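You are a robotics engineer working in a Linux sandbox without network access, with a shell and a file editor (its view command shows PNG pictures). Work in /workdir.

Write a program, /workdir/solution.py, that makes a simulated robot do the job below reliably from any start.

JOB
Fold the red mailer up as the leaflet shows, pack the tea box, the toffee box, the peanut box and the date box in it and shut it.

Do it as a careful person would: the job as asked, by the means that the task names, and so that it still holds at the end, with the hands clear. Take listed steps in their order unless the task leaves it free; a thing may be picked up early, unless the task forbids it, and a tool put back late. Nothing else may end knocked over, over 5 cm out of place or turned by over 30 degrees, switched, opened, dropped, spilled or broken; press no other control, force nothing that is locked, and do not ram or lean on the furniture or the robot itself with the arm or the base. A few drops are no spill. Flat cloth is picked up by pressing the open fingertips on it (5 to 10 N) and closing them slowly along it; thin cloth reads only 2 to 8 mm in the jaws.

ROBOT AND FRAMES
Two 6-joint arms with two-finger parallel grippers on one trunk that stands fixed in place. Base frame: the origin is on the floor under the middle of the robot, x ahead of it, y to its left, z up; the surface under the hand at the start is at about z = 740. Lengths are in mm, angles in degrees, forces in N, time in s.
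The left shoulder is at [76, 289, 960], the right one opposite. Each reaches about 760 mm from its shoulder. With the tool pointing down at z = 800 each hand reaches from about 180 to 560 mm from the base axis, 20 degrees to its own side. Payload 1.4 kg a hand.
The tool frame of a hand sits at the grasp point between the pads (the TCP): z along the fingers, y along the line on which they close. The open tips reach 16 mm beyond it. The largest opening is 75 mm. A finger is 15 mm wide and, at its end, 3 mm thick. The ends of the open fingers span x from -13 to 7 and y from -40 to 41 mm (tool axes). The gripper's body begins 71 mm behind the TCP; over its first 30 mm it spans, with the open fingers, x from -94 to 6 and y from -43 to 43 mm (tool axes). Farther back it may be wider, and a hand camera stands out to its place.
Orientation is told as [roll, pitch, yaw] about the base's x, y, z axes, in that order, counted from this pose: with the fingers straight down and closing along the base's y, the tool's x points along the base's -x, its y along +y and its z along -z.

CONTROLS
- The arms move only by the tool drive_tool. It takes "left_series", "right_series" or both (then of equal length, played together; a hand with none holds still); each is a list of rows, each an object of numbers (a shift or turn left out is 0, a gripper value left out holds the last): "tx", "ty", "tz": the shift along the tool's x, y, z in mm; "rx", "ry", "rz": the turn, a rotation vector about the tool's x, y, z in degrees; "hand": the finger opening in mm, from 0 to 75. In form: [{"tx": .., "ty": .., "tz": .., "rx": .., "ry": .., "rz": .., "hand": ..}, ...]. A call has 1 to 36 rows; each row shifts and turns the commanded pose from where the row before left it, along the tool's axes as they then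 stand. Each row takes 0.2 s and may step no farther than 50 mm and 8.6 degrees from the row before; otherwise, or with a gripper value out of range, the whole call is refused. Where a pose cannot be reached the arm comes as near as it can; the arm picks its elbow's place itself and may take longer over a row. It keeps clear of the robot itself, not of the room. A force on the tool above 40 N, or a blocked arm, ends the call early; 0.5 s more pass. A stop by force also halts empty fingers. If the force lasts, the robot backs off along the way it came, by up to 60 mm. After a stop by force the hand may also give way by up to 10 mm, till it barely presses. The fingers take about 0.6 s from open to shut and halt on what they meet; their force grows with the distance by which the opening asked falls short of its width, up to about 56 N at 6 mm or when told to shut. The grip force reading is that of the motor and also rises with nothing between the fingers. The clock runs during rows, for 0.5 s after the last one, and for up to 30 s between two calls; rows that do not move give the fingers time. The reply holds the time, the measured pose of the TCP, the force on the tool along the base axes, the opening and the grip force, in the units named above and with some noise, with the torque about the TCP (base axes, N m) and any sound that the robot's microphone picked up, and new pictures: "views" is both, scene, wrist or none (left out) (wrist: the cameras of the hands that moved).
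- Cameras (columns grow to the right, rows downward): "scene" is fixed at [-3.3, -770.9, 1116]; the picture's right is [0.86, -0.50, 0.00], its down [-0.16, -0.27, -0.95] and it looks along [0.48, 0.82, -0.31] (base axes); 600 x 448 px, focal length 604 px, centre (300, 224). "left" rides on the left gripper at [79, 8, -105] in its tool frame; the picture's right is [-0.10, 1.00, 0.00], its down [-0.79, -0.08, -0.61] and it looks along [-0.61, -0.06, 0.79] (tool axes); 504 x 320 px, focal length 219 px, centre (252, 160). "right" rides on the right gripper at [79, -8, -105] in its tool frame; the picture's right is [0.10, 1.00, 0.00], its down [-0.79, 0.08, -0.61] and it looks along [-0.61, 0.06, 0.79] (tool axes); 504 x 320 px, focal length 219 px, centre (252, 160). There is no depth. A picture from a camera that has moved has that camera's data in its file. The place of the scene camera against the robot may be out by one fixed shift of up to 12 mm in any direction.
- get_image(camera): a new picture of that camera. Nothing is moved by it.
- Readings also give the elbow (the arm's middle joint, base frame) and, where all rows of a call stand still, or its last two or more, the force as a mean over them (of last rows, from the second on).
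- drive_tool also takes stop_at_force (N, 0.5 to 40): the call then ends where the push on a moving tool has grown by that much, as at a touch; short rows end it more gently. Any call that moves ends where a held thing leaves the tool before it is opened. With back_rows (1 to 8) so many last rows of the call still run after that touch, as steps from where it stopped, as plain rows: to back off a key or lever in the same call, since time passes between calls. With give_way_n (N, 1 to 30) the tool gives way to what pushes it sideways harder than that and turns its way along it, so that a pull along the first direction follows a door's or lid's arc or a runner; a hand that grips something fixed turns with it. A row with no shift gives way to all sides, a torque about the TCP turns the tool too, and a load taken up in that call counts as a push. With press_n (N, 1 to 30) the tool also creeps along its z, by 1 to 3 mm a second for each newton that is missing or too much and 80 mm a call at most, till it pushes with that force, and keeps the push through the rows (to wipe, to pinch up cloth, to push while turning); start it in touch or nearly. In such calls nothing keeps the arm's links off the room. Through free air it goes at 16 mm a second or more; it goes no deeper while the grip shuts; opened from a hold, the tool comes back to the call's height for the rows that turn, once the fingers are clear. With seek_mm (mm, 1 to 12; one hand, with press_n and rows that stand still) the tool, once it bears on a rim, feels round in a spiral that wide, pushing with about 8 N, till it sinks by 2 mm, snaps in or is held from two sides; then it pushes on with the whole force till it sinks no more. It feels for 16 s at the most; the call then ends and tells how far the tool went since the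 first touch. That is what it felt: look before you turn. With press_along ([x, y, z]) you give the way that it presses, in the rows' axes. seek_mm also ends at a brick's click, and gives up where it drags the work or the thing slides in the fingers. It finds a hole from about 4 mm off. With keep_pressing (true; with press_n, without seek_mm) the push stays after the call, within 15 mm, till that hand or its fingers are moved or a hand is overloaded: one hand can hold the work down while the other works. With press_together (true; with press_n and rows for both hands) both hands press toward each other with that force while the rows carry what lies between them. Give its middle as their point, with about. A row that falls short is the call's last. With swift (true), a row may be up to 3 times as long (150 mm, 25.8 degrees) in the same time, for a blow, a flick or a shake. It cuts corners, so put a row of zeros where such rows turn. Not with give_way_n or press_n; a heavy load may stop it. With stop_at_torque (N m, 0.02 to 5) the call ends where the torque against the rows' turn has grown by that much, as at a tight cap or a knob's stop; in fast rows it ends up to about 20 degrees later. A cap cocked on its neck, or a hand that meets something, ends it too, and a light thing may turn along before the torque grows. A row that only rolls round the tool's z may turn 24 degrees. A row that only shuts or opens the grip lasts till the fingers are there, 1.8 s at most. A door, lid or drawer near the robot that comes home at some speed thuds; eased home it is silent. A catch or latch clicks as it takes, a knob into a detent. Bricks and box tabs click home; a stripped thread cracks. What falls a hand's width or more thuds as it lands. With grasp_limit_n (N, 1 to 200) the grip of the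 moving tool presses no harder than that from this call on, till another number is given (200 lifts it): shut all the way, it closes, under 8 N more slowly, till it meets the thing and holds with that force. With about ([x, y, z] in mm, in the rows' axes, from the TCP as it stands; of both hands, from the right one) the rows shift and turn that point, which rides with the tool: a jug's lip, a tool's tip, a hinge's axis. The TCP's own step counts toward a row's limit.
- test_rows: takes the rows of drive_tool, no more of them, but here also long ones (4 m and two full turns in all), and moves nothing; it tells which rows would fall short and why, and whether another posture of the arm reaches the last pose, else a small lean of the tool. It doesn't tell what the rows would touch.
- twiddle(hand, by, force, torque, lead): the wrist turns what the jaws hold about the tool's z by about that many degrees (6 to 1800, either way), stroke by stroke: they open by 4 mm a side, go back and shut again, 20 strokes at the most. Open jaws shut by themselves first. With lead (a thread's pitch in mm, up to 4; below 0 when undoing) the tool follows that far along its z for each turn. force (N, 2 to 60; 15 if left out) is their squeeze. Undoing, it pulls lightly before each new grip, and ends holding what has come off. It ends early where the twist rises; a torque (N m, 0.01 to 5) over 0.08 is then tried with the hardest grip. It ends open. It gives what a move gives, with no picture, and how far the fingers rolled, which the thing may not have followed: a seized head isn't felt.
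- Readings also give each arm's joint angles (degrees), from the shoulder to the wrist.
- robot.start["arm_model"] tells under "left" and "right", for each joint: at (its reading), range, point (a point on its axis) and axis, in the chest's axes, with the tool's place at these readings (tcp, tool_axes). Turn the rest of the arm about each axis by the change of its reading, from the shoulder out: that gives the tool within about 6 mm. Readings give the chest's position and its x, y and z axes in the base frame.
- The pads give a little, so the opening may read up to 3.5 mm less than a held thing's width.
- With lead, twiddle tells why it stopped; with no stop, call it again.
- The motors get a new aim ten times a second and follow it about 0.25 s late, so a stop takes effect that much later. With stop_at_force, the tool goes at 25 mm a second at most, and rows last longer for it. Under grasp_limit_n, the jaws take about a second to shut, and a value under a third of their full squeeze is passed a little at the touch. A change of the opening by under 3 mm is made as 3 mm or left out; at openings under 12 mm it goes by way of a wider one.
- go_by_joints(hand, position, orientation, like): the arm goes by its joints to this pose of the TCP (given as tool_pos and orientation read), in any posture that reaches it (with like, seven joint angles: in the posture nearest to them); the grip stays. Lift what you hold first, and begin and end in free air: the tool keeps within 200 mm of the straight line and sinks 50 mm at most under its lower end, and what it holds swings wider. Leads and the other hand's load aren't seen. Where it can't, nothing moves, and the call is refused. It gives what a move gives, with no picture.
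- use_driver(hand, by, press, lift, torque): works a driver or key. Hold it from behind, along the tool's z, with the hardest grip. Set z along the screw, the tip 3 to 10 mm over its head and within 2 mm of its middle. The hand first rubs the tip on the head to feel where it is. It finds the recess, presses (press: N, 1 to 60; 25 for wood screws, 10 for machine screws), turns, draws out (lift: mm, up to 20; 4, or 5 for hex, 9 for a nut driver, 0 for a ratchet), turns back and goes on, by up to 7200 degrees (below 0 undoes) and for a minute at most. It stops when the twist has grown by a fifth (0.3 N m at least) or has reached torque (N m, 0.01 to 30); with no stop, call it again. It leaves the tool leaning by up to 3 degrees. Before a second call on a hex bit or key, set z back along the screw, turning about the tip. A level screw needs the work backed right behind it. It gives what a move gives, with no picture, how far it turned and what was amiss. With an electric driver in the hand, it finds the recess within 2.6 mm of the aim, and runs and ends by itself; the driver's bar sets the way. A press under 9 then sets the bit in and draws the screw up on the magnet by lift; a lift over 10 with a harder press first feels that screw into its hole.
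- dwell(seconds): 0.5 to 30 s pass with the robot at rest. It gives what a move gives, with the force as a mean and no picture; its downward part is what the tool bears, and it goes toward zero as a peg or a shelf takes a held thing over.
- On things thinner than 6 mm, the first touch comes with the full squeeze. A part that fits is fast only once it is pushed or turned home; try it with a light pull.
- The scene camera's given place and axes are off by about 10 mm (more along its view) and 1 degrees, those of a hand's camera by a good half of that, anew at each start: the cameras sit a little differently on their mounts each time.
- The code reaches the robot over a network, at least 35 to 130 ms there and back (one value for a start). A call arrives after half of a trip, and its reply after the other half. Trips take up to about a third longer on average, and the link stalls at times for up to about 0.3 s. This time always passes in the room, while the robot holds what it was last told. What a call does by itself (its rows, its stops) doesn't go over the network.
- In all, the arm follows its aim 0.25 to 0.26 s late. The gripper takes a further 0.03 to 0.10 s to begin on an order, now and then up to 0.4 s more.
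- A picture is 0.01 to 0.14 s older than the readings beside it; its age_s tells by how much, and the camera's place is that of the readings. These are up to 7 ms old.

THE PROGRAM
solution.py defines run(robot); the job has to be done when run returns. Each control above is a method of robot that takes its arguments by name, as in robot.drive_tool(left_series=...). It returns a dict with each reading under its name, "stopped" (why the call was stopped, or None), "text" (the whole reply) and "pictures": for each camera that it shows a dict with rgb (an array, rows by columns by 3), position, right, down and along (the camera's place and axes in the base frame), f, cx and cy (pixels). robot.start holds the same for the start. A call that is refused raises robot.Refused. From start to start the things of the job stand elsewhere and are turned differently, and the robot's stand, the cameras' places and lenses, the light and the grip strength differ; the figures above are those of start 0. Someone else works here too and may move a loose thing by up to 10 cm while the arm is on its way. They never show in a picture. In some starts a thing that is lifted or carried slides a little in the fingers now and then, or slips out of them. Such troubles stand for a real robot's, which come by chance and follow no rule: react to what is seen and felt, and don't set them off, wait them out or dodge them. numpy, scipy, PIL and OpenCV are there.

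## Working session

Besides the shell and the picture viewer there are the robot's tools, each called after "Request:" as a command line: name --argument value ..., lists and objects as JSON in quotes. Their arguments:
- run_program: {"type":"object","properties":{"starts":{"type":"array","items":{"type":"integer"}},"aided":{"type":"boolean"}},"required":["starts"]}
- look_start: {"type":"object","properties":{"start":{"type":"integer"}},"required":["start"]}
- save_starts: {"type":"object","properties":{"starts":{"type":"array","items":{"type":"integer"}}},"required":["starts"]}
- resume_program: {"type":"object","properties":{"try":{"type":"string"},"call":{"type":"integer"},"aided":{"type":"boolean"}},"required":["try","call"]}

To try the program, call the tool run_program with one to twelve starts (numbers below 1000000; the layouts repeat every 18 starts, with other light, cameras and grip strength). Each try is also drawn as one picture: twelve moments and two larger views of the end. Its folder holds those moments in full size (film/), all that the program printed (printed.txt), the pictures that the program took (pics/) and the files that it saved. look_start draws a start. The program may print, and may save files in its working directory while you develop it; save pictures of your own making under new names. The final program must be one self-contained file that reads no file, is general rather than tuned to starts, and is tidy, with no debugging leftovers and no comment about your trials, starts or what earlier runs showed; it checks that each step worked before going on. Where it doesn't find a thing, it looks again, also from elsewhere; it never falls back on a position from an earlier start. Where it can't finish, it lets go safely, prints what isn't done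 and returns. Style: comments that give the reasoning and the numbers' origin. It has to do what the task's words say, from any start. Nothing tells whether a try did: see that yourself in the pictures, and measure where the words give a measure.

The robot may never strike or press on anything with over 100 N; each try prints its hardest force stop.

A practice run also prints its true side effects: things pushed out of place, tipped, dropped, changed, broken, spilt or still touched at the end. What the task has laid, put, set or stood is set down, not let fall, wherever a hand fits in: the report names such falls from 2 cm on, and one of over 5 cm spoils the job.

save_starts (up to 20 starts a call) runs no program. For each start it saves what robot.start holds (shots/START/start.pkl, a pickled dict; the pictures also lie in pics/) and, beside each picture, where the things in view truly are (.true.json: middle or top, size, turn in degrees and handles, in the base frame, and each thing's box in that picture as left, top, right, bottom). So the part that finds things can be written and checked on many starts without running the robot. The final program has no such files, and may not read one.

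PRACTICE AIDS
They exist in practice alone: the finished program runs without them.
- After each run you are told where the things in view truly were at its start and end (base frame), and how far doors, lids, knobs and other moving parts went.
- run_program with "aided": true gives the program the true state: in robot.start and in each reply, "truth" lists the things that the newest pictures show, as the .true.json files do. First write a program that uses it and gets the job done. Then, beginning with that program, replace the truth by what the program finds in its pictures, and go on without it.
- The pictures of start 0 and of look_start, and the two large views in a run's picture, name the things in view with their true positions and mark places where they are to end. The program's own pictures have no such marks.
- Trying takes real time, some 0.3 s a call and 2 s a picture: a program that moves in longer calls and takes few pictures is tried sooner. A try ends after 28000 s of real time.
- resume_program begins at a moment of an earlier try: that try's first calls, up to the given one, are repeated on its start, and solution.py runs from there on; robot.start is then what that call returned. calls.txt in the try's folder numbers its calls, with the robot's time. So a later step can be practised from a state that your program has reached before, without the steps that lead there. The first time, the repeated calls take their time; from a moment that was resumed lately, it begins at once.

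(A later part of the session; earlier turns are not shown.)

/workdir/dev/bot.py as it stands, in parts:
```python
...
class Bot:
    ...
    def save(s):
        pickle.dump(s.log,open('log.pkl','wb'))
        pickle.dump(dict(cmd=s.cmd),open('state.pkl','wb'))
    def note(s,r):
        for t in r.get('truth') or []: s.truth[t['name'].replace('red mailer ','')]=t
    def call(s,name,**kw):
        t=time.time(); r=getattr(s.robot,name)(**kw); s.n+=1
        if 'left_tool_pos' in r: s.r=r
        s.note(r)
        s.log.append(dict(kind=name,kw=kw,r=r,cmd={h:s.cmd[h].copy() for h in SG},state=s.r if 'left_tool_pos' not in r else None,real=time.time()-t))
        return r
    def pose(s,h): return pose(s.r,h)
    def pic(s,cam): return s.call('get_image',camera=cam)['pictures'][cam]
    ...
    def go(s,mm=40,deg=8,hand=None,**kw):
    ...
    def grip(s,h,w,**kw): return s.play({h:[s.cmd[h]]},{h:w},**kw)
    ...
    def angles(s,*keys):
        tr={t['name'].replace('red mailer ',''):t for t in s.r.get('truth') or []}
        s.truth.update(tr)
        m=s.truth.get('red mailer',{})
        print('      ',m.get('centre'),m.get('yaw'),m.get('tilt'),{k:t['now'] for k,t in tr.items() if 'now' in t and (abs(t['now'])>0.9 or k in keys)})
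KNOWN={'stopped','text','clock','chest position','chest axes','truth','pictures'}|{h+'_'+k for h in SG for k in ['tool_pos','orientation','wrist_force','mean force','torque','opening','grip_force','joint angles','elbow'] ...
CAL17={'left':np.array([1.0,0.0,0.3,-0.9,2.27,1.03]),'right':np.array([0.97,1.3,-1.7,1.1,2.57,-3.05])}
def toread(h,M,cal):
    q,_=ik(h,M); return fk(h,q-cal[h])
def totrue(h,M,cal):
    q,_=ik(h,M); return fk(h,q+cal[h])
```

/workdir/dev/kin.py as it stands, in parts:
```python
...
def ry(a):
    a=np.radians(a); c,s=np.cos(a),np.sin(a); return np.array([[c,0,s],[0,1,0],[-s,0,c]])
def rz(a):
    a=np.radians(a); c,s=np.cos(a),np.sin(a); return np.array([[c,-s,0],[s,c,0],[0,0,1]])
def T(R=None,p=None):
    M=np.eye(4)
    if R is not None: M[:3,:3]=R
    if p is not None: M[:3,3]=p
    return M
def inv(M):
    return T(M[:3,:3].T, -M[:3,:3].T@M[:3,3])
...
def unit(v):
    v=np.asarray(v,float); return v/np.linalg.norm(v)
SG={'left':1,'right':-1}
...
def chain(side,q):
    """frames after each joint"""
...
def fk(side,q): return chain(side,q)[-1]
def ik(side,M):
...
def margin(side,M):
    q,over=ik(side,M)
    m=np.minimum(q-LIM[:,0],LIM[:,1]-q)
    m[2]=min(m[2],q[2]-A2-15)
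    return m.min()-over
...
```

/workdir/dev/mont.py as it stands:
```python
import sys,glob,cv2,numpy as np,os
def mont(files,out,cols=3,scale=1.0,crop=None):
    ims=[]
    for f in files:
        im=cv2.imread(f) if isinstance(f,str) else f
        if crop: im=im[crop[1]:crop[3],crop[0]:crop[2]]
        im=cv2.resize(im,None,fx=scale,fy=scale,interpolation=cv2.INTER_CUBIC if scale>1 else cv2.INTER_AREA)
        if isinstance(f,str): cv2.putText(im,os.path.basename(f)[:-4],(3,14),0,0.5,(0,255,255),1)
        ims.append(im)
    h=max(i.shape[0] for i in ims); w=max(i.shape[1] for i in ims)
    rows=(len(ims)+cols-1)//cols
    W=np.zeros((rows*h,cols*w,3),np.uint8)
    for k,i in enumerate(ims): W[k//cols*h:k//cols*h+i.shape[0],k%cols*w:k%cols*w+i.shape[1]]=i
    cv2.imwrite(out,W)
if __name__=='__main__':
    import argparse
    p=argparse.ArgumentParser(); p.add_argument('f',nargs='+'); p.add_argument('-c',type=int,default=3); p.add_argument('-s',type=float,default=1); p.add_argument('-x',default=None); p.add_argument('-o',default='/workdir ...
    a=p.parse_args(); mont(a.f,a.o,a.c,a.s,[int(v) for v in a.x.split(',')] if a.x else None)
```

View /workdir/tmp/m.png

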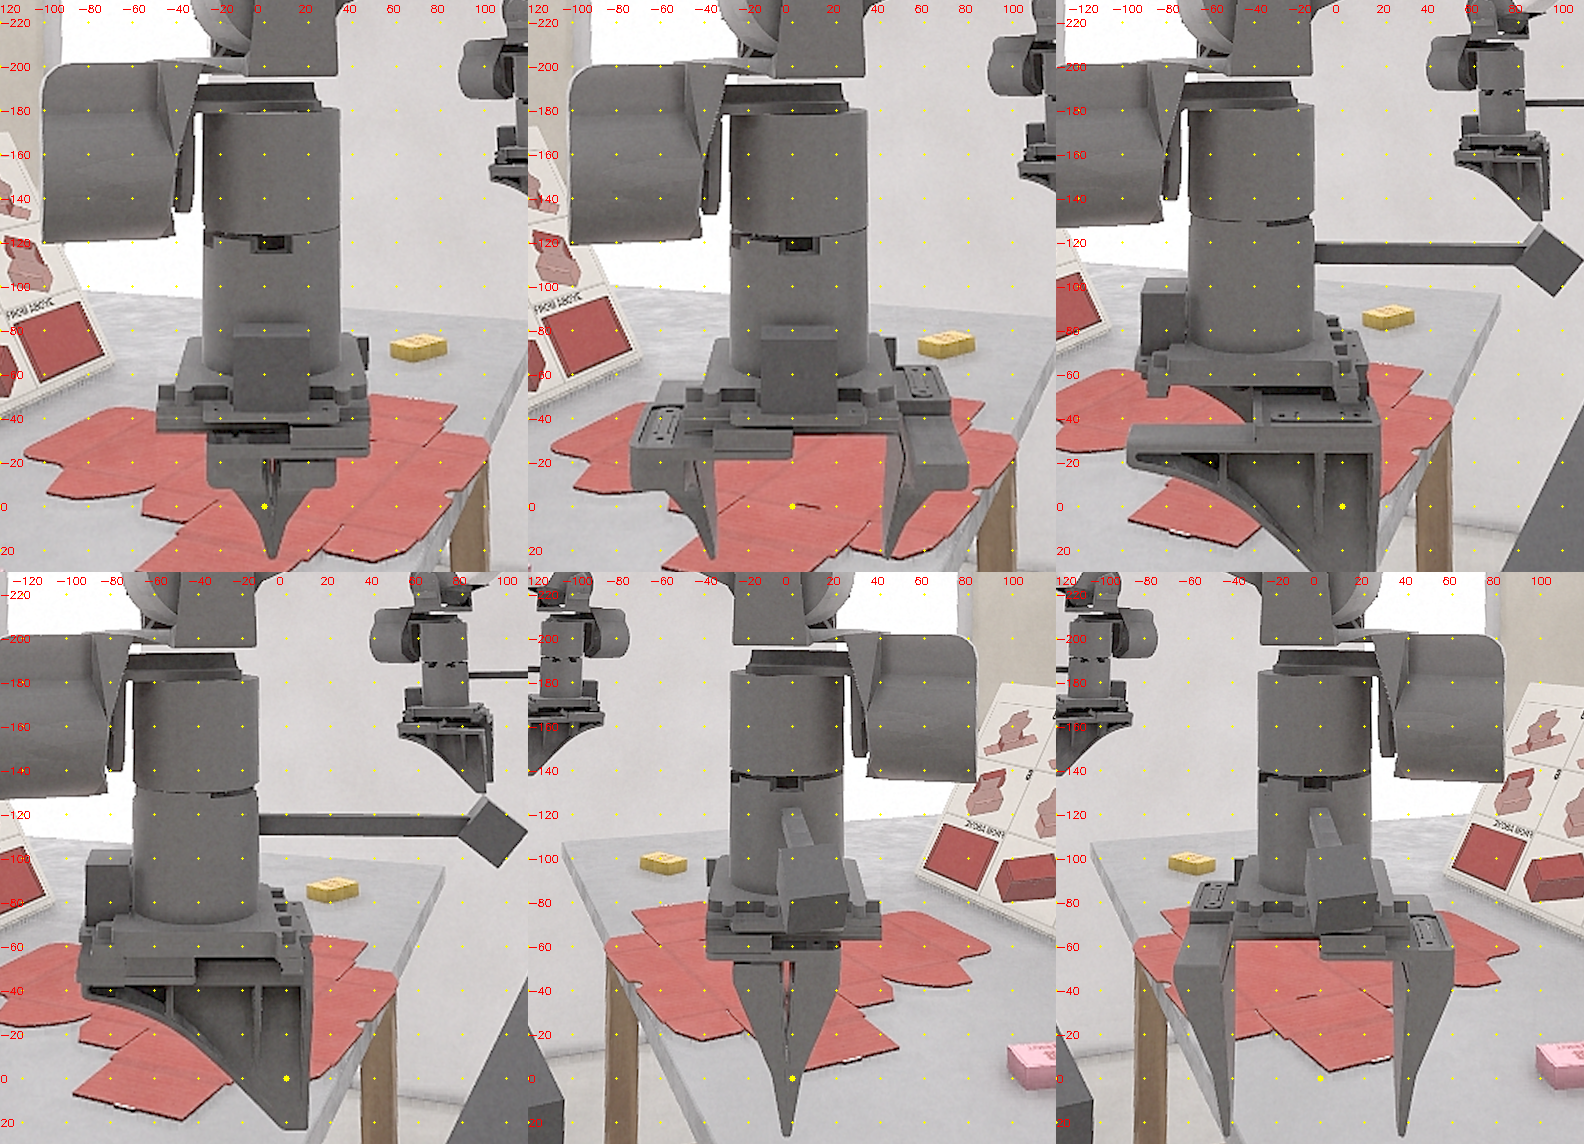

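```bash
cd /workdir; cat >> dev/bot.py <<'E'
def aim(p,lean=(0,0),ydir=None,xdir=None,tip=(2,0,16)):
    """tool pose with point tip at p. lean=(azimuth,tilt) of the fingers; xdir/ydir: azimuth near which tool x / y points"""
    z=rz(lean[0])@ry(-lean[1])@[0,0,-1.]
    if xdir is not None:
        x=rz(xdir)@[1.,0,0]; x=unit(x-z*(x@z)); y=np.cross(z,x)
    else:
        y=rz(ydir)@[1.,0,0]; y=unit(y-z*(y@z)); x=np.cross(y,z)
    R=np.array([x,y,z]).T
    return T(R,np.asarray(p,float)-R@np.asarray(tip,float))
class Dev(Bot):
    """works in a mailer frame laid like the base frame: x toward the lid, y left, z=0 table"""
    cal=CAL17
    def setB(s,x=None,y=None,yaw=None):
        if x is None:
            m=s.truth['red mailer']; x,y=m['centre'][:2]; yaw=m['yaw']
        s.B=T(rz(yaw+90),[x,y,740])
    def now(s,h): return inv(s.B)@totrue(h,s.pose(h),s.cal)
    def want(s,h): return inv(s.B)@totrue(h,s.cmd[h],s.cal)
    def mv(s,**kw):
        for h in SG:
            if h in kw:
                w=kw[h] if isinstance(kw[h],list) else [kw[h]]
                for M in w:
                    if margin(h,s.B@M)<0: print('  ! reach',h,M[:3,3],ik(h,s.B@M))
                kw[h]=[toread(h,s.B@M,s.cal) for M in w]
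        return s.go(**kw)
    def st(s,h,tag='',tip=(2,0,16)):
        P=s.now(h); C=s.want(h); t=np.r_[tip,1]
        print(f"{s.n} {tag} {h} tip={(P@t)[:3]} lag={(P@t-C@t)[:3]} F={s.r[h+'_wrist_force']} op={s.r[h+'_opening']} g={s.r[h+'_grip_force']}",end='')
        s.angles()
def up(M,x=0,y=0,z=0): return T(None,[x,y,z])@M
E
sed -i "s/print('      ',m.get/print('  ',m.get/" dev/bot.py
cat > solution.py <<'E'
import sys; sys.path.insert(0,'/workdir/dev')
from bot import *
def run(robot):
    b=Dev(robot); b.setB(432.26,24.56,-90.17)
    try:
        H=aim([0,20,3],(-45,25),ydir=45)
        tip=(2,-38.7,16)
        for sg in (1,-1):
            M=aim([0,-226,0],(90,35),xdir=180*(sg>0),tip=(2,38.7*sg,16)); print(sg,ik('right',b.B@M),(M@[2,-38.7*sg,16,1]))
        b.mv(left=up(H,z=30),hand={'left':0}); b.st('left')
        for z in (10,6,3,1,-1,-3,-5,-7,-9):
            b.mv(left=up(H,z=z)); b.st('left',z)
        b.call('dwell',seconds=1); b.st('left'); b.grip('left',0); b.st('left')
        for sg in (1,-1):
            tip=(2,38.7*sg,16); M=aim([0,-228,0],(90,35),xdir=180*(sg>0),tip=tip)
            if (M@[2,-38.7*sg,16,1])[2]>0: break
        b.mv(right=up(M,z=30)); b.st('right','',tip)
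        for z in (8,4,2,0,-2,-4):
            b.mv(right=up(M,z=z)); b.st('right',z,tip)
        b.pic('right')
        for y in (4,8,10,12,14,16):
            b.mv(right=up(M,y=y,z=-3)); b.st('right',y,tip)
        b.pic('right')
        for z in (0,3,6,9,12,16,20,25):
            b.mv(right=up(M,y=16+z*.3,z=z)); b.st('right',z,tip)
        b.pic('right'); b.pic('scene')
    finally: b.save()
E
```

```text
(no output)
```

Request:
run_program --starts '[17]' --aided true

```text
start 17: the program ran to its end; ended at 30 s after 37 calls; force stops 0; side effects: favour is still touched; picture: runs/005_start17/film.png
truly, at the start (base frame, mm): red mailer middle [432.0, 25.0, 741.0], turned -90.0 degrees; tea box middle [442.0, 459.0, 749.0], turned -10.0 degrees; red mailer inside top [436.0, 25.0, 743.0], turned -90.0 degrees; toffee box middle [561.0, 333.0, 749.0], turned 17.0 degrees; peanut box middle [483.0, -364.0, 749.0], turned -113.0 degrees; date box middle [665.0, -302.0, 749.0], turned 169.0 degrees; red mailer left front ear middle [352.0, 137.0, 741.0], turned to -0.0 degrees (shut 90.0, open 0.0); red mailer front wall middle [351.0, 25.0, 741.0], turned to 0.0 degrees (shut 90.0, open 0.0); red mailer left outer wall middle [433.0, 149.0, 741.0], turned to -0.0 degrees (shut 90.0, open 0.0); red mailer left wall top middle [433.0, 182.0, 741.0], turned to -0.0 degrees (shut 90.0, open 0.0); red mailer left inner wall middle [433.0, 215.0, 741.0], turned to -0.0 degrees (shut 90.0, open 0.0); red mailer left back ear middle [513.0, 137.0, 741.0], turned to 0.0 degrees (shut 90.0, open 0.0); red mailer right front ear middle [351.0, -88.0, 741.0], turned to -0.0 degrees (shut 90.0, open 0.0); red mailer back wall middle [514.0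, 24.0, 741.0], turned to -0.0 degrees (shut 90.0, open 0.0); red mailer right outer wall middle [432.0, -99.0, 741.0], turned to -0.0 degrees (shut 90.0, open 0.0); red mailer left lid wing middle [595.0, 128.0, 741.0], turned to 0.0 degrees (shut 90.0, open 0.0)
truly, at the end (base frame, mm): red mailer middle [433.0, 24.0, 742.0], turned -90.0 degrees; tea box middle [442.0, 459.0, 749.0], turned -10.0 degrees; red mailer inside top [437.0, 24.0, 743.0], turned -90.0 degrees; toffee box middle [561.0, 333.0, 749.0], turned 17.0 degrees; peanut box middle [483.0, -364.0, 749.0], turned -113.0 degrees; date box middle [665.0, -302.0, 749.0], turned 169.0 degrees; red mailer front wall middle [351.0, 24.0, 742.0], turned to 0.0 degrees (shut 90.0, open 0.0); red mailer back wall middle [515.0, 24.0, 741.0], turned to -0.0 degrees (shut 90.0, open 0.0); red mailer left outer wall middle [433.0, 148.0, 742.0], turned to 0.0 degrees (shut 90.0, open 0.0); red mailer left front ear middle [353.0, 137.0, 742.0], turned to 0.0 degrees (shut 90.0, open 0.0); red mailer left back ear middle [514.0, 136.0, 742.0], turned to 0.0 degrees (shut 90.0, open 0.0); red mailer left wall top middle [433.0, 182.0, 742.0], turned to -0.0 degrees (shut 90.0, open 0.0); red mailer right outer wall middle [433.0, -100.0, 742.0], turned to 0.0 degrees (shut 90.0, open 0.0); red mailer right front ear middle [352.0, -88.0, 742.0], turned to 0.0 degrees (shut 90.0, open 0.0); red mailer right back ear middle [513.0, -89.0, 742.0], turned to 0.0 degrees (shut 90.0, open 0.0); red mailer left inner wall middle [434.0, 215.0, 742.0], turned to -0.0 degrees (shut 90.0, open 0.0)
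truly, parts that move: red mailer left front ear turns from 90 (shut) to 0 (open) degrees: -0 at the start, -0 to -0 on the way, 0 at the end; red mailer front wall turns from 90 (shut) to 0 (open) degrees: 0 at the start, 0 to 0 on the way, 0 at the end; red mailer left outer wall turns from 90 (shut) to 0 (open) degrees: -0 at the start, -0 to -0 on the way, 0 at the end; red mailer left wall top turns from 90 (shut) to 0 (open) degrees: -0 at the start, -0 to -0 on the way, -0 at the end; red mailer left inner wall turns from 90 (shut) to 0 (open) degrees: -0 at the start, -0 to -0 on the way, -0 at the end; red mailer left back ear turns from 90 (shut) to 0 (open) degrees: 0 at the start, 0 to 0 on the way, 0 at the end; red mailer right front ear turns from 90 (shut) to 0 (open) degrees: -0 at the start, -0 to -0 on the way, 0 at the end; red mailer back wall turns from 90 (shut) to 0 (open) degrees: -0 at the start, -0 to -0 on the way, -0 at the end
ight [  -2.  -254.9  -12.1] (array([ -4.5,  42.8, 119.7,  20.5,  55.1, 174.7]), 0)
   ! margin right -59.8
25 14 right tip=[ -13.7 -312.5   79.5] lag=[-13.7 -98.5  82.5] F=[-1.5, -0.5, 0.6] op=74.9 g=0.1   [433.0, 24.0, 741.0] -90.0 0 {}
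  ! reach right [  -2.  -252.9  -12.1] (array([ -4.1,  42.7, 119.9,  20.2,  55.1, 175.2]), 0)
   ! margin right -60.2
26 16 right tip=[ -12.  -311.6   79.2] lag=[-12.  -99.6  82.2] F=[-1.4, -0.1, 0.5] op=74.9 g=0.1   [433.0, 24.0, 741.0] -90.0 0 {}
  ! reach right [  -2.  -252.9   -9.1] (array([ -4.1,  42.2, 119.9,  20.7,  55.1, 175.2]), 0)
   ! margin right -60.2
28 0 right tip=[  -9.1 -313.    81.7] lag=[  -9.1 -101.    81.6] F=[0.7, 0.8, -3.2] op=74.9 g=0.0   [433.0, 24.0, 741.0] -90.0 0 {}
  ! reach right [  -2.  -252.    -6.1] (array([ -4. ,  41.6, 120. ,  21.1,  55.1, 175.3]), 0)
   ! margin right -60.4
29 3 right tip=[  -7.9 -311.7   83.1] lag=[  -7.9 -100.6   80.1] F=[-0.4, -0.8, -1.0] op=74.9 g=0.1   [433.0, 24.0, 741.0] -90.0 0 {}
  ! reach right [  -2.  -251.1   -3.1] (array([ -3.8,  41. , 120.1,  21.5,  55.1, 175.5]), 0)
   ! margin right -60.6
30 6 right tip=[  -7.2 -311.9   84.5] lag=[  -7.2 -101.7   78.5] F=[-0.6, -0.5, -1.9] op=74.9 g=0.1   [433.0, 24.0, 741.0] -90.0 0 {}
  ! reach right [  -2.  -250.2   -0.1] (array([ -3.7,  40.4, 120.2,  21.9,  55.1, 175.7]), 0)
   ! margin right -60.8
31 9 right tip=[  -5.5 -313.    87.9] lag=[  -5.5 -103.7   78.9] F=[-0.5, 1.1, -5.2] op=74.9 g=0.0   [433.0, 24.0, 741.0] -90.0 0 {}
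  ! reach right [  -2.  -249.3    2.9] (array([ -3.5,  39.8, 120.3,  22.3,  55.1, 175.9]), 0)
   ! margin right -61.0
32 12 right tip=[  -3.8 -313.2   90.7] lag=[  -3.8 -104.8   78.7] F=[-4.5, 3.0, -1.0] op=74.9 g=0.1   [433.0, 24.0, 741.0] -90.0 0 {}
  ! reach right [  -2.  -248.1    6.9] (array([ -3.3,  39. , 120.4,  22.8,  55.1, 176.2]), 0)
   ! margin right -61.2
33 16 right tip=[  -1.6 -312.2   94.2] lag=[  -1.6 -105.    78.2] F=[0.0, 0.6, -0.9] op=74.9 g=0.0   [433.0, 24.0, 742.0] -90.0 0 {}
  ! reach right [  -2.  -246.9   10.9] (array([ -3.1,  38.2, 120.4,  23.4,  55.1, 176.4]), 0)
   ! margin right -61.5
34 20 right tip=[   0.5 -311.8   97.6] lag=[   0.5 -105.8   77.6] F=[-1.0, -1.3, -1.5] op=74.9 g=0.0   [433.0, 24.0, 742.0] -90.0 0 {}
  ! reach right [  -2.  -245.4   15.9] (array([ -2.8,  37.2, 120.5,  24.1,  55. , 176.8]), 0)
   ! margin right -61.8
35 25 right tip=[   3.4 -312.2  101.8] lag=[   3.4 -107.7   76.8] F=[-1.0, 0.3, -1.6] op=74.9 g=0.0   [433.0, 24.0, 742.0] -90.0 0 {}
```

```bash
cd /workdir; cat $(ls -d runs/* | tail -1)/printed.txt | head -20
```

```text
1 (array([-5.2, 55.2, 90.8, 37.5, 55.2, -6.1]), 0) [  -0.  -289.4  -44.4    1. ]
-1 (array([ -6.6,  42.6, 119. ,  22.9,  55.3, 172.2]), 0) [   0.  -289.4  -44.4    1. ]
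1  left tip=[ 0.2 20.9 35.3] lag=[0.2 0.9 2.3] F=[-7.6, 3.9, 0.8] op=0.0 g=40.4   [432.0, 25.0, 741.0] -90.0 0 {}
2 10 left tip=[ 1.2 20.7 15.2] lag=[1.2 0.7 2.2] F=[-2.6, 0.9, 1.9] op=0.0 g=39.6   [432.0, 25.0, 741.0] -90.0 0 {}
3 6 left tip=[ 1.1 20.7 11. ] lag=[1.1 0.7 2. ] F=[-2.4, 1.7, 1.1] op=0.0 g=39.5   [432.0, 25.0, 741.0] -90.0 0 {}
4 3 left tip=[ 1.4 20.4  9.4] lag=[1.4 0.4 3.4] F=[1.3, -0.4, 1.3] op=0.0 g=40.3   [432.0, 25.0, 741.0] -90.0 0 {}
5 1 left tip=[ 1.4 20.7  7.3] lag=[1.4 0.7 3.3] F=[-0.7, 0.4, 0.9] op=0.0 g=40.1   [432.0, 25.0, 741.0] -90.0 0 {}
6 -1 left tip=[ 0.6 20.2  4.6] lag=[0.6 0.2 2.6] F=[1.9, -0.9, -0.6] op=0.0 g=40.4   [432.0, 25.0, 741.0] -90.0 0 {}
7 -3 left tip=[ 0.9 19.7  4.2] lag=[ 0.9 -0.3  4.2] F=[2.8, -2.5, 1.2] op=0.0 g=40.0   [432.0, 25.0, 742.0] -90.0 0 {}
8 -5 left tip=[ 1.5 20.1  4.1] lag=[1.5 0.1 6.1] F=[-0.3, 0.9, 2.6] op=0.0 g=40.0   [432.0, 24.0, 741.0] -90.0 0 {}
9 -7 left tip=[ 2.  20.1  4. ] lag=[1.9 0.1 8. ] F=[-0.6, 0.0, 2.5] op=0.0 g=40.1   [433.0, 24.0, 741.0] -90.0 0 {}
10 -9 left tip=[ 2.1 19.4  4. ] lag=[ 2.1 -0.6 10. ] F=[-0.3, 1.6, 3.3] op=0.0 g=39.7   [433.0, 24.0, 741.0] -90.0 0 {}
11  left tip=[ 2.1 19.4  4.1] lag=[ 2.1 -0.6 10.1] F=[-0.7, 0.1, 3.7] op=0.0 g=40.4   [433.0, 24.0, 741.0] -90.0 0 {}
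12  left tip=[ 2.1 19.4  4.1] lag=[ 2.1 -0.6 10.1] F=[-0.7, 0.6, 4.1] op=0.0 g=40.0   [433.0, 24.0, 741.0] -90.0 0 {}
  ! reach right [  -2.  -268.9   20.9] (array([ -6.9,  37.1, 118.9,  28.7,  55.3, 171.8]), 0)
   ! margin right -59.0
   ! None {'right hand out of reach, approached as far as the arm can': 'row 16 (row 16: joint 6 at its end (1 is at the shoulder); short by 14.0 mm and 7.0 degrees)'}
13  right tip=[ -15.2 -327.   113.9] lag=[-15.2 -99.   83.9] F=[-1.2, 0.1, 1.5] op=74.9 g=0.1   [433.0, 24.0, 741.0] -90.0 0 {}
  ! reach right [  -2.  -268.9   -1.1] (array([ -6.9,  41.2, 118.9,  24.6,  55.3, 171.8]), 0)
   ! margin right -56.8
```

```bash
cd /workdir; cat >> dev/bot.py <<'E'
def session(fn,state=None,cls=None):
    def run(robot):
        import sys,traceback
        old=sys.stdout; sys.stdout=open('out.txt','w',buffering=1)
        b=(cls or Dev)(robot,state); b.note(robot.start); b.setB(432.26,24.56,-90.17)
        try: fn(b)
        except Exception: traceback.print_exc(file=sys.stdout)
        finally: b.save(); sys.stdout=old
    return run
E
cat > o <<'E'
#!/bin/bash
cat $(ls -d /workdir/runs/* | tail -1)/out.txt
E
cat > p <<'E'
#!/bin/bash
cd /workdir; D=$(ls -d /workdir/runs/* | tail -1); python3 dev/mont.py $(ls $D/pics/*.png | grep -v 000_ | tail -${1:-6}) "${@:2}"
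E
chmod +x o p
cat > solution.py <<'E'
import sys; sys.path.insert(0,'/workdir/dev')
from bot import *
@session
def run(b):
        H=aim([0,20,3],(-45,25),ydir=45)
        tip=(2,-38.7,16); M=aim([0,-228,0],(90,35),xdir=180,tip=tip)
        b.mv(left=up(H,z=30),right=up(M,z=30),hand={'left':0})
        b.mv(left=up(H,z=-25),mm=10); b.st('left')
        for z in (4,0,-4,-7):
            b.mv(right=up(M,z=z),mm=10); b.st('right',z,tip)
        for y in (6,10,14,18):
            b.mv(right=up(M,y=y,z=-5)); b.st('right',y,tip)
        b.pic('right')
        for z in (-2,1,4,7,10,14,20,25):
            b.mv(right=up(M,y=18+z*.3,z=z)); b.st('right',z,tip)
        b.pic('right'); b.pic('scene')
E
```

```text
(no output)
```

Request:
run_program --starts '[17]' --aided true

```text
start 17: the program ran to its end; ended at 17 s after 21 calls; force stops 0; side effects: favour is still touched; favour right inner is still touched; picture: runs/006_start17/film.png
truly, at the start (base frame, mm): red mailer middle [432.0, 25.0, 741.0], turned -90.0 degrees; tea box middle [442.0, 459.0, 749.0], turned -10.0 degrees; red mailer inside top [436.0, 25.0, 743.0], turned -90.0 degrees; toffee box middle [561.0, 333.0, 749.0], turned 17.0 degrees; peanut box middle [483.0, -364.0, 749.0], turned -113.0 degrees; date box middle [665.0, -302.0, 749.0], turned 169.0 degrees; red mailer left front ear middle [352.0, 137.0, 741.0], turned to -0.0 degrees (shut 90.0, open 0.0); red mailer front wall middle [351.0, 25.0, 741.0], turned to 0.0 degrees (shut 90.0, open 0.0); red mailer left outer wall middle [433.0, 149.0, 741.0], turned to -0.0 degrees (shut 90.0, open 0.0); red mailer left wall top middle [433.0, 182.0, 741.0], turned to -0.0 degrees (shut 90.0, open 0.0); red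 mailer left inner wall middle [433.0, 215.0, 741.0], turned to -0.0 degrees (shut 90.0, open 0.0); red mailer left back ear middle [513.0, 137.0, 741.0], turned to 0.0 degrees (shut 90.0, open 0.0); red mailer right front ear middle [351.0, -88.0, 741.0], turned to -0.0 degrees (shut 90.0, open 0.0); red mailer back wall middle [514.0, 24.0, 741.0], turned to -0.0 degrees (shut 90.0, open 0.0); red mailer right outer wall middle [432.0, -99.0, 741.0], turned to -0.0 degrees (shut 90.0, open 0.0); red mailer left lid wing middle [595.0, 128.0, 741.0], turned to 0.0 degrees (shut 90.0, open 0.0)
truly, at the end (base frame, mm): red mailer middle [437.0, 21.0, 741.0], turned -90.0 degrees; tea box middle [442.0, 459.0, 749.0], turned -10.0 degrees; red mailer inside top [441.0, 21.0, 743.0], turned -90.0 degrees; toffee box middle [561.0, 333.0, 749.0], turned 17.0 degrees; peanut box middle [483.0, -364.0, 749.0], turned -113.0 degrees; date box middle [665.0, -302.0, 749.0], turned 169.0 degrees; red mailer right inner wall middle [437.0, -168.0, 752.0], turned to 5.5 degrees (shut 90.0, open 0.0); red mailer right wall top middle [437.0, -136.0, 744.0], turned to 5.7 degrees (shut 90.0, open 0.0); red mailer front wall middle [355.0, 22.0, 742.0], turned to 0.0 degrees (shut 90.0, open 0.0); red mailer right outer wall middle [437.0, -103.0, 743.0], turned to 2.2 degrees (shut 90.0, open 0.0); red mailer back wall middle [519.0, 21.0, 741.0], turned to 0.0 degrees (shut 90.0, open 0.0); red mailer left outer wall middle [437.0, 145.0, 742.0], turned to 0.0 degrees (shut 90.0, open 0.0); red mailer left front ear middle [357.0, 134.0, 742.0], turned to 0.0 degrees (shut 90.0, open 0.0); red mailer left back ear middle [518.0, 134.0, 742.0], turned to 0.0 degrees (shut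 90.0, open 0.0); red mailer right front ear middle [356.0, -91.0, 742.0], turned to 0.0 degrees (shut 90.0, open 0.0); red mailer right back ear middle [517.0, -91.0, 742.0], turned to 0.0 degrees (shut 90.0, open 0.0)
truly, parts that move: red mailer left front ear turns from 90 (shut) to 0 (open) degrees: -0 at the start, -0 to -0 on the way, 0 at the end; red mailer front wall turns from 90 (shut) to 0 (open) degrees: 0 at the start, 0 to 0 on the way, 0 at the end; red mailer left outer wall turns from 90 (shut) to 0 (open) degrees: -0 at the start, -0 to -0 on the way, 0 at the end; red mailer left wall top turns from 90 (shut) to 0 (open) degrees: -0 at the start, -0 to -0 on the way, -0 at the end; red mailer left inner wall turns from 90 (shut) to 0 (open) degrees: -0 at the start, -0 to -0 on the way, -0 at the end; red mailer left back ear turns from 90 (shut) to 0 (open) degrees: 0 at the start, 0 to 0 on the way, 0 at the end; red mailer right front ear turns from 90 (shut) to 0 (open) degrees: -0 at the start, -0 to -0 on the way, 0 at the end; red mailer back wall turns from 90 (shut) to 0 (open) degrees: -0 at the start, -0 to -0 on the way, 0 at the end
```

```bash
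cd /workdir; ./o; ./p 3
```

```text
2  left tip=[ 6.1 17.   3.1] lag=[ 6.1 -3.  25.1] F=[-4.6, 2.4, 10.5] op=0.0 g=35.9   [437.0, 22.0, 741.0] -90.0 0 {}
3 4 right tip=[   0.8 -228.8    7.1] lag=[ 0.8 -0.8  3.1] F=[0.4, -1.4, 1.6] op=74.9 g=0.1   [437.0, 21.0, 741.0] -90.0 0 {}
4 0 right tip=[   1.5 -229.2    3.2] lag=[ 1.5 -1.2  3.2] F=[0.3, -1.0, 3.3] op=74.9 g=0.0   [437.0, 21.0, 741.0] -90.0 0 {}
5 -4 right tip=[   1.6 -228.8   -0.8] lag=[ 1.6 -0.8  3.2] F=[0.9, -0.7, 1.4] op=74.9 g=0.0   [437.0, 21.0, 741.0] -90.0 0 {}
6 -7 right tip=[   1.5 -228.3   -1.6] lag=[ 1.5 -0.3  5.4] F=[-4.4, -0.6, 4.5] op=74.9 g=0.0   [437.0, 21.0, 741.0] -90.0 0 {}
7 6 right tip=[   1.6 -227.7   -0.9] lag=[ 1.6 -5.7  4.1] F=[0.2, -2.0, 1.5] op=74.9 g=0.1   [437.0, 21.0, 741.0] -90.0 0 {}
8 10 right tip=[   0.6 -227.4   -2.7] lag=[ 0.6 -9.4  2.3] F=[-7.8, -3.5, 4.7] op=74.9 g=0.1   [437.0, 21.0, 741.0] -90.0 0 {}
9 14 right tip=[   0.8 -227.1   -2.3] lag=[  0.8 -13.1   2.7] F=[-1.0, -5.0, 4.8] op=74.9 g=0.0   [437.0, 21.0, 741.0] -90.0 0 {}
10 18 right tip=[   0.7 -226.7   -2.2] lag=[  0.7 -16.7   2.8] F=[0.4, -6.2, 3.7] op=74.9 g=0.2   [437.0, 21.0, 741.0] -90.0 0 {}
12 -2 right tip=[   0.8 -226.9   -1.8] lag=[  0.8 -16.3   0.2] F=[-2.4, -4.3, -0.1] op=74.9 g=0.0   [437.0, 21.0, 741.0] -90.0 0 {}
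13 1 right tip=[   0.8 -226.7   -1.9] lag=[  0.8 -17.   -2.9] F=[1.1, -4.9, 1.6] op=74.9 g=0.0   [437.0, 21.0, 741.0] -90.0 0 {}
14 4 right tip=[   0.8 -226.7   -1.7] lag=[  0.8 -17.9  -5.7] F=[0.8, -4.8, 0.2] op=74.9 g=0.5   [437.0, 21.0, 741.0] -90.0 0 {}
15 7 right tip=[   0.8 -226.7   -1.3] lag=[  0.8 -18.8  -8.3] F=[1.5, -3.8, -2.5] op=74.9 g=0.1   [437.0, 21.0, 741.0] -90.0 0 {}
16 10 right tip=[   0.8 -226.4    1.7] lag=[  0.8 -19.4  -8.3] F=[5.7, -5.4, -3.3] op=74.9 g=0.8   [437.0, 21.0, 741.0] -90.0 0 {'right outer wall': 1.1}
17 14 right tip=[   0.9 -226.4    4.7] lag=[  0.9 -20.6  -9.3] F=[-0.8, -4.4, -0.5] op=74.9 g=0.0   [437.0, 21.0, 741.0] -90.0 0 {'right inner wall': 1.0, 'right wall top': 1.2, 'right outer wall': 1.5}
18 20 right tip=[   1.1 -225.7   10.5] lag=[  1.1 -21.7  -9.5] F=[1.0, -4.8, -1.4] op=74.9 g=0.0   [437.0, 21.0, 741.0] -90.0 0 {'right inner wall': 3.0, 'right wall top': 3.2, 'right outer wall': 1.9}
19 25 right tip=[   1.  -224.5   16.7] lag=[  1.  -22.   -8.4] F=[-0.2, -5.5, -0.6] op=74.9 g=0.2   [437.0, 21.0, 741.0] -90.0 0 {'right inner wall': 5.5, 'right wall top': 5.7, 'right outer wall': 2.2}
```

View /workdir/tmp/m.png

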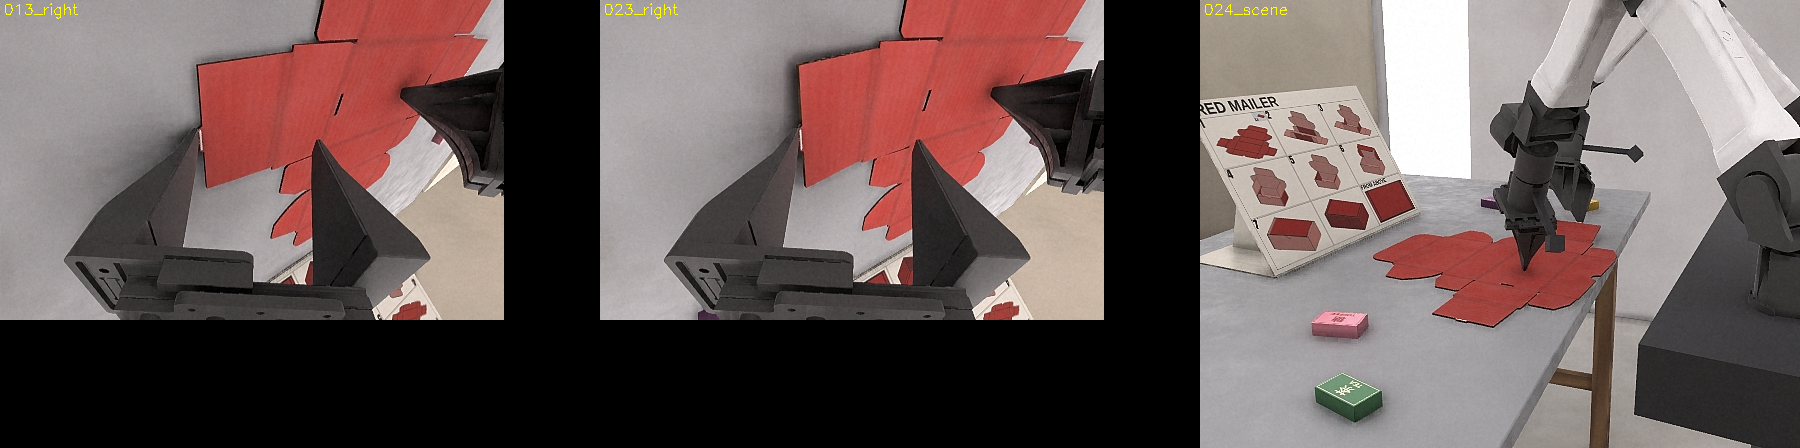

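```bash
cd /workdir; cat > solution.py <<'E'
import sys; sys.path.insert(0,'/workdir/dev')
from bot import *
def st(): return '/workdir/runs/006_start17/state.pkl'
def f(b):
        tip=(2,-38.7,16); M=aim([0,-228,0],(90,35),xdir=180,tip=tip)
        def at(y,z,tilt=35): return aim([4,y-3,z],(90,tilt),xdir=180,tip=tip)
        for y,z in ((-200,35),(-197,45),(-192,55),(-186,65)):
            b.mv(right=at(y,z)); b.st('right',z,tip)
        b.pic('right')
        b.mv(right=at(-235,65)); b.st('right','free',tip)
        b.call('dwell',seconds=1); b.st('right','free',tip)
        b.call('dwell',seconds=5); b.st('right','free',tip)
        b.call('dwell',seconds=20); b.st('right','free',tip)
        b.pic('right'); b.pic('scene')
run=session(f,st())
E
```

```text
(no output)
```

Request:
resume_program --try "006_start17" --call 21 --aided true

```text
start 17: the program ran to its end; ended at 49 s after 11 calls; force stops 0; side effects: favour is still touched; picture: runs/007_start17/film.png
truly, at the start (base frame, mm): red mailer middle [432.0, 25.0, 741.0], turned -90.0 degrees; tea box middle [442.0, 459.0, 749.0], turned -10.0 degrees; red mailer inside top [436.0, 25.0, 743.0], turned -90.0 degrees; toffee box middle [561.0, 333.0, 749.0], turned 17.0 degrees; peanut box middle [483.0, -364.0, 749.0], turned -113.0 degrees; date box middle [665.0, -302.0, 749.0], turned 169.0 degrees; red mailer left front ear middle [352.0, 137.0, 741.0], turned to -0.0 degrees (shut 90.0, open 0.0); red mailer front wall middle [351.0, 25.0, 741.0], turned to 0.0 degrees (shut 90.0, open 0.0); red mailer left outer wall middle [433.0, 149.0, 741.0], turned to -0.0 degrees (shut 90.0, open 0.0); red mailer left wall top middle [433.0, 182.0, 741.0], turned to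 -0.0 degrees (shut 90.0, open 0.0); red mailer left inner wall middle [433.0, 215.0, 741.0], turned to -0.0 degrees (shut 90.0, open 0.0); red mailer left back ear middle [513.0, 137.0, 741.0], turned to 0.0 degrees (shut 90.0, open 0.0); red mailer right front ear middle [351.0, -88.0, 741.0], turned to -0.0 degrees (shut 90.0, open 0.0); red mailer back wall middle [514.0, 24.0, 741.0], turned to -0.0 degrees (shut 90.0, open 0.0); red mailer right outer wall middle [432.0, -99.0, 741.0], turned to -0.0 degrees (shut 90.0, open 0.0); red mailer left lid wing middle [595.0, 128.0, 741.0], turned to 0.0 degrees (shut 90.0, open 0.0)
truly, at the end (base frame, mm): red mailer middle [437.0, 21.0, 741.0], turned -90.0 degrees; tea box middle [442.0, 459.0, 749.0], turned -10.0 degrees; red mailer inside top [441.0, 21.0, 743.0], turned -90.0 degrees; toffee box middle [561.0, 333.0, 749.0], turned 17.0 degrees; peanut box middle [483.0, -364.0, 749.0], turned -113.0 degrees; date box middle [665.0, -302.0, 749.0], turned 169.0 degrees; red mailer front wall middle [356.0, 21.0, 742.0], turned to 0.0 degrees (shut 90.0, open 0.0); red mailer back wall middle [519.0, 21.0, 741.0], turned to -0.0 degrees (shut 90.0, open 0.0); red mailer left outer wall middle [438.0, 145.0, 742.0], turned to 0.0 degrees (shut 90.0, open 0.0); red mailer right inner wall middle [437.0, -170.0, 742.0], turned to 0.4 degrees (shut 90.0, open 0.0); red mailer right wall top middle [437.0, -137.0, 742.0], turned to 0.3 degrees (shut 90.0, open 0.0); red mailer left front ear middle [357.0, 134.0, 742.0], turned to 0.0 degrees (shut 90.0, open 0.0); red mailer left back ear middle [518.0, 134.0, 742.0], turned to 0.0 degrees (shut 90.0, open 0.0); red mailer right outer wall middle [437.0, -103.0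, 742.0], turned to 0.3 degrees (shut 90.0, open 0.0); red mailer left wall top middle [438.0, 179.0, 742.0], turned to -0.0 degrees (shut 90.0, open 0.0); red mailer right front ear middle [356.0, -91.0, 742.0], turned to 0.0 degrees (shut 90.0, open 0.0)
truly, parts that move: red mailer left front ear turns from 90 (shut) to 0 (open) degrees: -0 at the start, -0 to -0 on the way, 0 at the end; red mailer front wall turns from 90 (shut) to 0 (open) degrees: 0 at the start, 0 to 0 on the way, 0 at the end; red mailer left outer wall turns from 90 (shut) to 0 (open) degrees: -0 at the start, -0 to -0 on the way, 0 at the end; red mailer left wall top turns from 90 (shut) to 0 (open) degrees: -0 at the start, -0 to -0 on the way, -0 at the end; red mailer left inner wall turns from 90 (shut) to 0 (open) degrees: -0 at the start, -0 to -0 on the way, -0 at the end; red mailer left back ear turns from 90 (shut) to 0 (open) degrees: 0 at the start, 0 to 0 on the way, 0 at the end; red mailer right front ear turns from 90 (shut) to 0 (open) degrees: -0 at the start, -0 to -0 on the way, 0 at the end; red mailer back wall turns from 90 (shut) to 0 (open) degrees: -0 at the start, -0 to -0 on the way, -0 at the end
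```

```bash
cd /workdir; ./o; ./p 3
```

```text
1 35 right tip=[   2.5 -207.2   29.2] lag=[-1.5 -4.2 -5.8] F=[-4.1, 0.5, -1.4] op=74.9 g=0.1   [437.0, 21.0, 741.0] -90.0 0 {}
2 45 right tip=[   3.1 -203.1   39.5] lag=[-0.9 -3.1 -5.5] F=[0.9, -1.3, -0.8] op=74.9 g=0.1   [437.0, 21.0, 741.0] -90.0 0 {}
3 55 right tip=[   3.1 -197.7   49.1] lag=[-0.9 -2.7 -5.9] F=[-0.3, 0.2, -2.9] op=74.9 g=0.0   [437.0, 21.0, 741.0] -90.0 0 {}
4 65 right tip=[   3.6 -191.6   60. ] lag=[-0.4 -2.6 -5. ] F=[6.8, -1.1, -2.6] op=74.9 g=0.1   [437.0, 21.0, 741.0] -90.0 0 {}
6 free right tip=[   3.6 -238.9   63.5] lag=[-0.4 -0.9 -1.5] F=[-6.1, 0.8, -0.1] op=74.9 g=0.0   [437.0, 21.0, 741.0] -90.0 0 {}
7 free right tip=[   4.1 -238.9   63.6] lag=[ 0.1 -0.9 -1.4] F=[-0.9, 0.1, -0.5] op=74.9 g=0.1   [437.0, 21.0, 741.0] -90.0 0 {}
8 free right tip=[   4.1 -238.9   63.6] lag=[ 0.1 -0.9 -1.4] F=[-0.3, -0.1, 0.0] op=74.9 g=0.1   [437.0, 21.0, 741.0] -90.0 0 {}
9 free right tip=[   4.1 -238.9   63.6] lag=[ 0.1 -0.9 -1.4] F=[-1.3, 0.0, -0.4] op=74.9 g=0.1   [437.0, 21.0, 741.0] -90.0 0 {}
```

```bash
cd /workdir; cat >> dev/kin.py <<'E'
def jac(side,q,tip=(0,0,0)):
    F=chain(side,q); s=SG[side]; p=(F[-1]@np.r_[tip,1])[:3]
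    ax=[-s*F[0][:3,2],F[1][:3,1],F[2][:3,1],F[3][:3,1],-s*F[4][:3,0],-s*F[5][:3,2]]
    return np.array([np.r_[np.cross(a,p-f[:3,3]),a] for a,f in zip(ax,F)]).T
E
cat > tmp/stiff.py <<'E'
import sys; sys.path.insert(0,'dev')
from bot import *
np.set_printoptions(precision=2)
X=[];Y=[]
for run in ['003','004','005','006','007']:
    log=pickle.load(open(f'runs/{run}_start17/log.pkl','rb'))
    for e in log[1:]:
        r=e['r']
        if 'left_tool_pos' not in r: continue
        for h in SG:
            if run=='005' and h=='right': continue
            q=ik(h,pose(r,h))[0]; qc=ik(h,e['cmd'][h])[0]
            J=jac(h,q); w=np.r_[np.array(r[h+'_wrist_force'])/1000,r[h+'_torque']]
            X.append(qc-q); Y.append(J.T@w)
    if run=='007': print(np.c_[X[-4:],Y[-4:]])
X=np.array(X);Y=np.array(Y)
for j in range(6):
    k=np.polyfit(X[:,j],Y[:,j],1); print(j,k,'Nm/rad',k[0]*57.3,'res',np.median(abs(Y[:,j]-np.polyval(k,X[:,j]))),'lag pct',np.percentile(X[:,j],[5,25,50,75,95]))
print([round(e['real'],2) for e in log[1:]])
E
python3 tmp/stiff.py
```

```text
[[-0.07  3.43  0.36 -2.02 -0.44 -0.36  0.15 -3.4  -0.45  0.71 -0.08  0.03]
 [-0.08 -0.31  0.32 -0.22 -0.46  0.05 -0.02  0.05  0.12  0.08  0.03  0.02]
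 [-0.07  3.43  0.41 -2.06 -0.44 -0.36 -0.29 -3.19 -0.64  0.52  0.08  0.04]
 [-0.08 -0.31  0.32 -0.22 -0.46  0.05  0.16  0.27  0.47  0.23  0.06 -0.04]]
0 [-1.15 -0.03] Nm/rad -66.06342410340183 res 0.19635842549266805 lag pct [-0.18 -0.08 -0.01  0.11  0.84]
1 [-1.01  0.22] Nm/rad -57.67564748522325 res 0.4249632485905247 lag pct [-0.46  0.03  0.45  0.73  3.43]
2 [-1.07  0.12] Nm/rad -61.07059122185451 res 0.38543452726069405 lag pct [-0.56 -0.29  0.03  0.34  0.58]
3 [-0.14  0.18] Nm/rad -7.9417072693285675 res 0.2692810401793593 lag pct [-2.16 -1.14 -0.14  0.1   0.36]
4 [-0.27 -0.06] Nm/rad -15.410181634839432 res 0.09312472319797929 lag pct [-1.12 -0.46 -0.34 -0.1   0.05]
5 [-0.21 -0.  ] Nm/rad -12.169056315534627 res 0.03696911070456534 lag pct [-0.36 -0.21  0.02  0.17  0.46]
[1.07, 0.91, 0.93, 0.94, 0.63, 1.28, 1.67, 5.96, 22.62, 0.43, 0.38]
```

```bash
cd /workdir; cat >> dev/bot.py <<'E'
KP=np.array([80,80,80,10,10,10.])*1000/57.3
def push(b,h,M,F,tip=(2,0,16)):
    q,_=ik(h,b.B@M); J=jac(h,q,tip)
    return inv(b.B)@fk(h,q+J[:3].T@(b.B[:3,:3]@np.array(F,float))/KP)
def last(k=1): 
    import glob; return sorted(glob.glob('/workdir/runs/*'))[-1-k]+'/state.pkl'
E
cat > solution.py <<'E'
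import sys; sys.path.insert(0,'/workdir/dev')
from bot import *
@session
def run(b):
        H=aim([20,60,3],(-45,25),ydir=45)
        tip=(2,-38.7,16)
        def at(x,z,tilt=40): return aim([x,-70,z],(0,tilt),xdir=90,tip=tip)
        print(at(0,0)@[2,38.7,16,1], ik('right',b.B@at(-120,0)))
        b.mv(left=up(H,z=30),right=at(-125,40),hand={'left':0})
        b.mv(left=[H,push(b,'left',H,[0,0,-12])],mm=10); b.st('left')
        b.mv(right=[at(-124,-9),at(-108,-9)],mm=8); b.st('right','',tip); b.pic('right')
        def arc(a0,a1,r):
            return [at(-51.5-r*np.cos(np.radians(a))-3*np.sin(np.radians(a)),1.5+r*np.sin(np.radians(a))-3*np.cos(np.radians(a))) for a in np.linspace(a0,a1,int(abs(a1-a0)/8)+2)]
        for a in (20,35,50,70,90,110,130):
            b.mv(right=arc(0 if a<50 else 15,a,50)); b.st('right',a,tip)
            b.mv(right=arc(a,0 if a<50 else 15,50)); b.st('right','back',tip)
        b.call('dwell',seconds=5); b.st('right','free',tip)
        b.pic('right'); b.pic('scene')
E
```

```text
(no output)
```

Request:
run_program --starts '[17]' --aided true

```text
start 17: the program ran to its end; ended at 48 s after 21 calls; force stops 0; side effects: favour is still touched; picture: runs/008_start17/film.png
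truly, at the start (base frame, mm): red mailer middle [432.0, 25.0, 741.0], turned -90.0 degrees; tea box middle [442.0, 459.0, 749.0], turned -10.0 degrees; red mailer inside top [436.0, 25.0, 743.0], turned -90.0 degrees; toffee box middle [561.0, 333.0, 749.0], turned 17.0 degrees; peanut box middle [483.0, -364.0, 749.0], turned -113.0 degrees; date box middle [665.0, -302.0, 749.0], turned 169.0 degrees; red mailer left front ear middle [352.0, 137.0, 741.0], turned to -0.0 degrees (shut 90.0, open 0.0); red mailer front wall middle [351.0, 25.0, 741.0], turned to 0.0 degrees (shut 90.0, open 0.0); red mailer left outer wall middle [433.0, 149.0, 741.0], turned to -0.0 degrees (shut 90.0, open 0.0); red mailer left wall top middle [433.0, 182.0, 741.0], turned to -0.0 degrees (shut 90.0, open 0.0); red mailer left inner wall middle [433.0, 215.0, 741.0], turned to -0.0 degrees (shut 90.0, open 0.0); red mailer left back ear middle [513.0, 137.0, 741.0], turned to 0.0 degrees (shut 90.0, open 0.0); red mailer right front ear middle [351.0, -88.0, 741.0], turned to -0.0 degrees (shut 90.0, open 0.0); red mailer back wall middle [514.0, 24.0, 741.0], turned to -0.0 degrees (shut 90.0, open 0.0); red mailer right outer wall middle [432.0, -99.0, 741.0], turned to -0.0 degrees (shut 90.0, open 0.0); red mailer left lid wing middle [595.0, 128.0, 741.0], turned to 0.0 degrees (shut 90.0, open 0.0)
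truly, at the end (base frame, mm): red mailer middle [432.0, 25.0, 741.0], turned -90.0 degrees; tea box middle [442.0, 459.0, 749.0], turned -10.0 degrees; red mailer inside top [436.0, 25.0, 743.0], turned -90.0 degrees; toffee box middle [561.0, 333.0, 749.0], turned 17.0 degrees; peanut box middle [483.0, -364.0, 749.0], turned -113.0 degrees; date box middle [665.0, -302.0, 749.0], turned 169.0 degrees; red mailer left outer wall middle [433.0, 149.0, 741.0], turned to 0.0 degrees (shut 90.0, open 0.0); red mailer right front ear middle [351.0, -88.0, 742.0], turned to -0.0 degrees (shut 90.0, open 0.0); red mailer left back ear middle [513.0, 137.0, 741.0], turned to 0.0 degrees (shut 90.0, open 0.0); red mailer left wall top middle [433.0, 182.0, 741.0], turned to -0.0 degrees (shut 90.0, open 0.0); red mailer back wall middle [514.0, 24.0, 741.0], turned to 0.0 degrees (shut 90.0, open 0.0); red mailer left front ear middle [352.0, 137.0, 741.0], turned to 0.0 degrees (shut 90.0, open 0.0); red mailer right outer wall middle [432.0, -99.0, 741.0], turned to -0.0 degrees (shut 90.0, open 0.0); red mailer right wall top middle [432.0, -133.0, 741.0], turned to -0.0 degrees (shut 90.0, open 0.0); red mailer front wall middle [351.0, 25.0, 742.0], turned to 0.0 degrees (shut 90.0, open 0.0); red mailer left inner wall middle [433.0, 215.0, 741.0], turned to -0.0 degrees (shut 90.0, open 0.0)
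truly, parts that move: red mailer left front ear turns from 90 (shut) to 0 (open) degrees: -0 at the start, -0 to -0 on the way, 0 at the end; red mailer front wall turns from 90 (shut) to 0 (open) degrees: 0 at the start, 0 to 0 on the way, 0 at the end; red mailer left outer wall turns from 90 (shut) to 0 (open) degrees: -0 at the start, -0 to -0 on the way, 0 at the end; red mailer left wall top turns from 90 (shut) to 0 (open) degrees: -0 at the start, -0 to -0 on the way, -0 at the end; red mailer left inner wall turns from 90 (shut) to 0 (open) degrees: -0 at the start, -0 to -0 on the way, -0 at the end; red mailer left back ear turns from 90 (shut) to 0 (open) degrees: 0 at the start, 0 to 0 on the way, 0 at the end; red mailer right front ear turns from 90 (shut) to 0 (open) degrees: -0 at the start, -0 to -0 on the way, -0 at the end; red mailer back wall turns from 90 (shut) to 0 (open) degrees: -0 at the start, -0 to -0 on the way, 0 at the end
```

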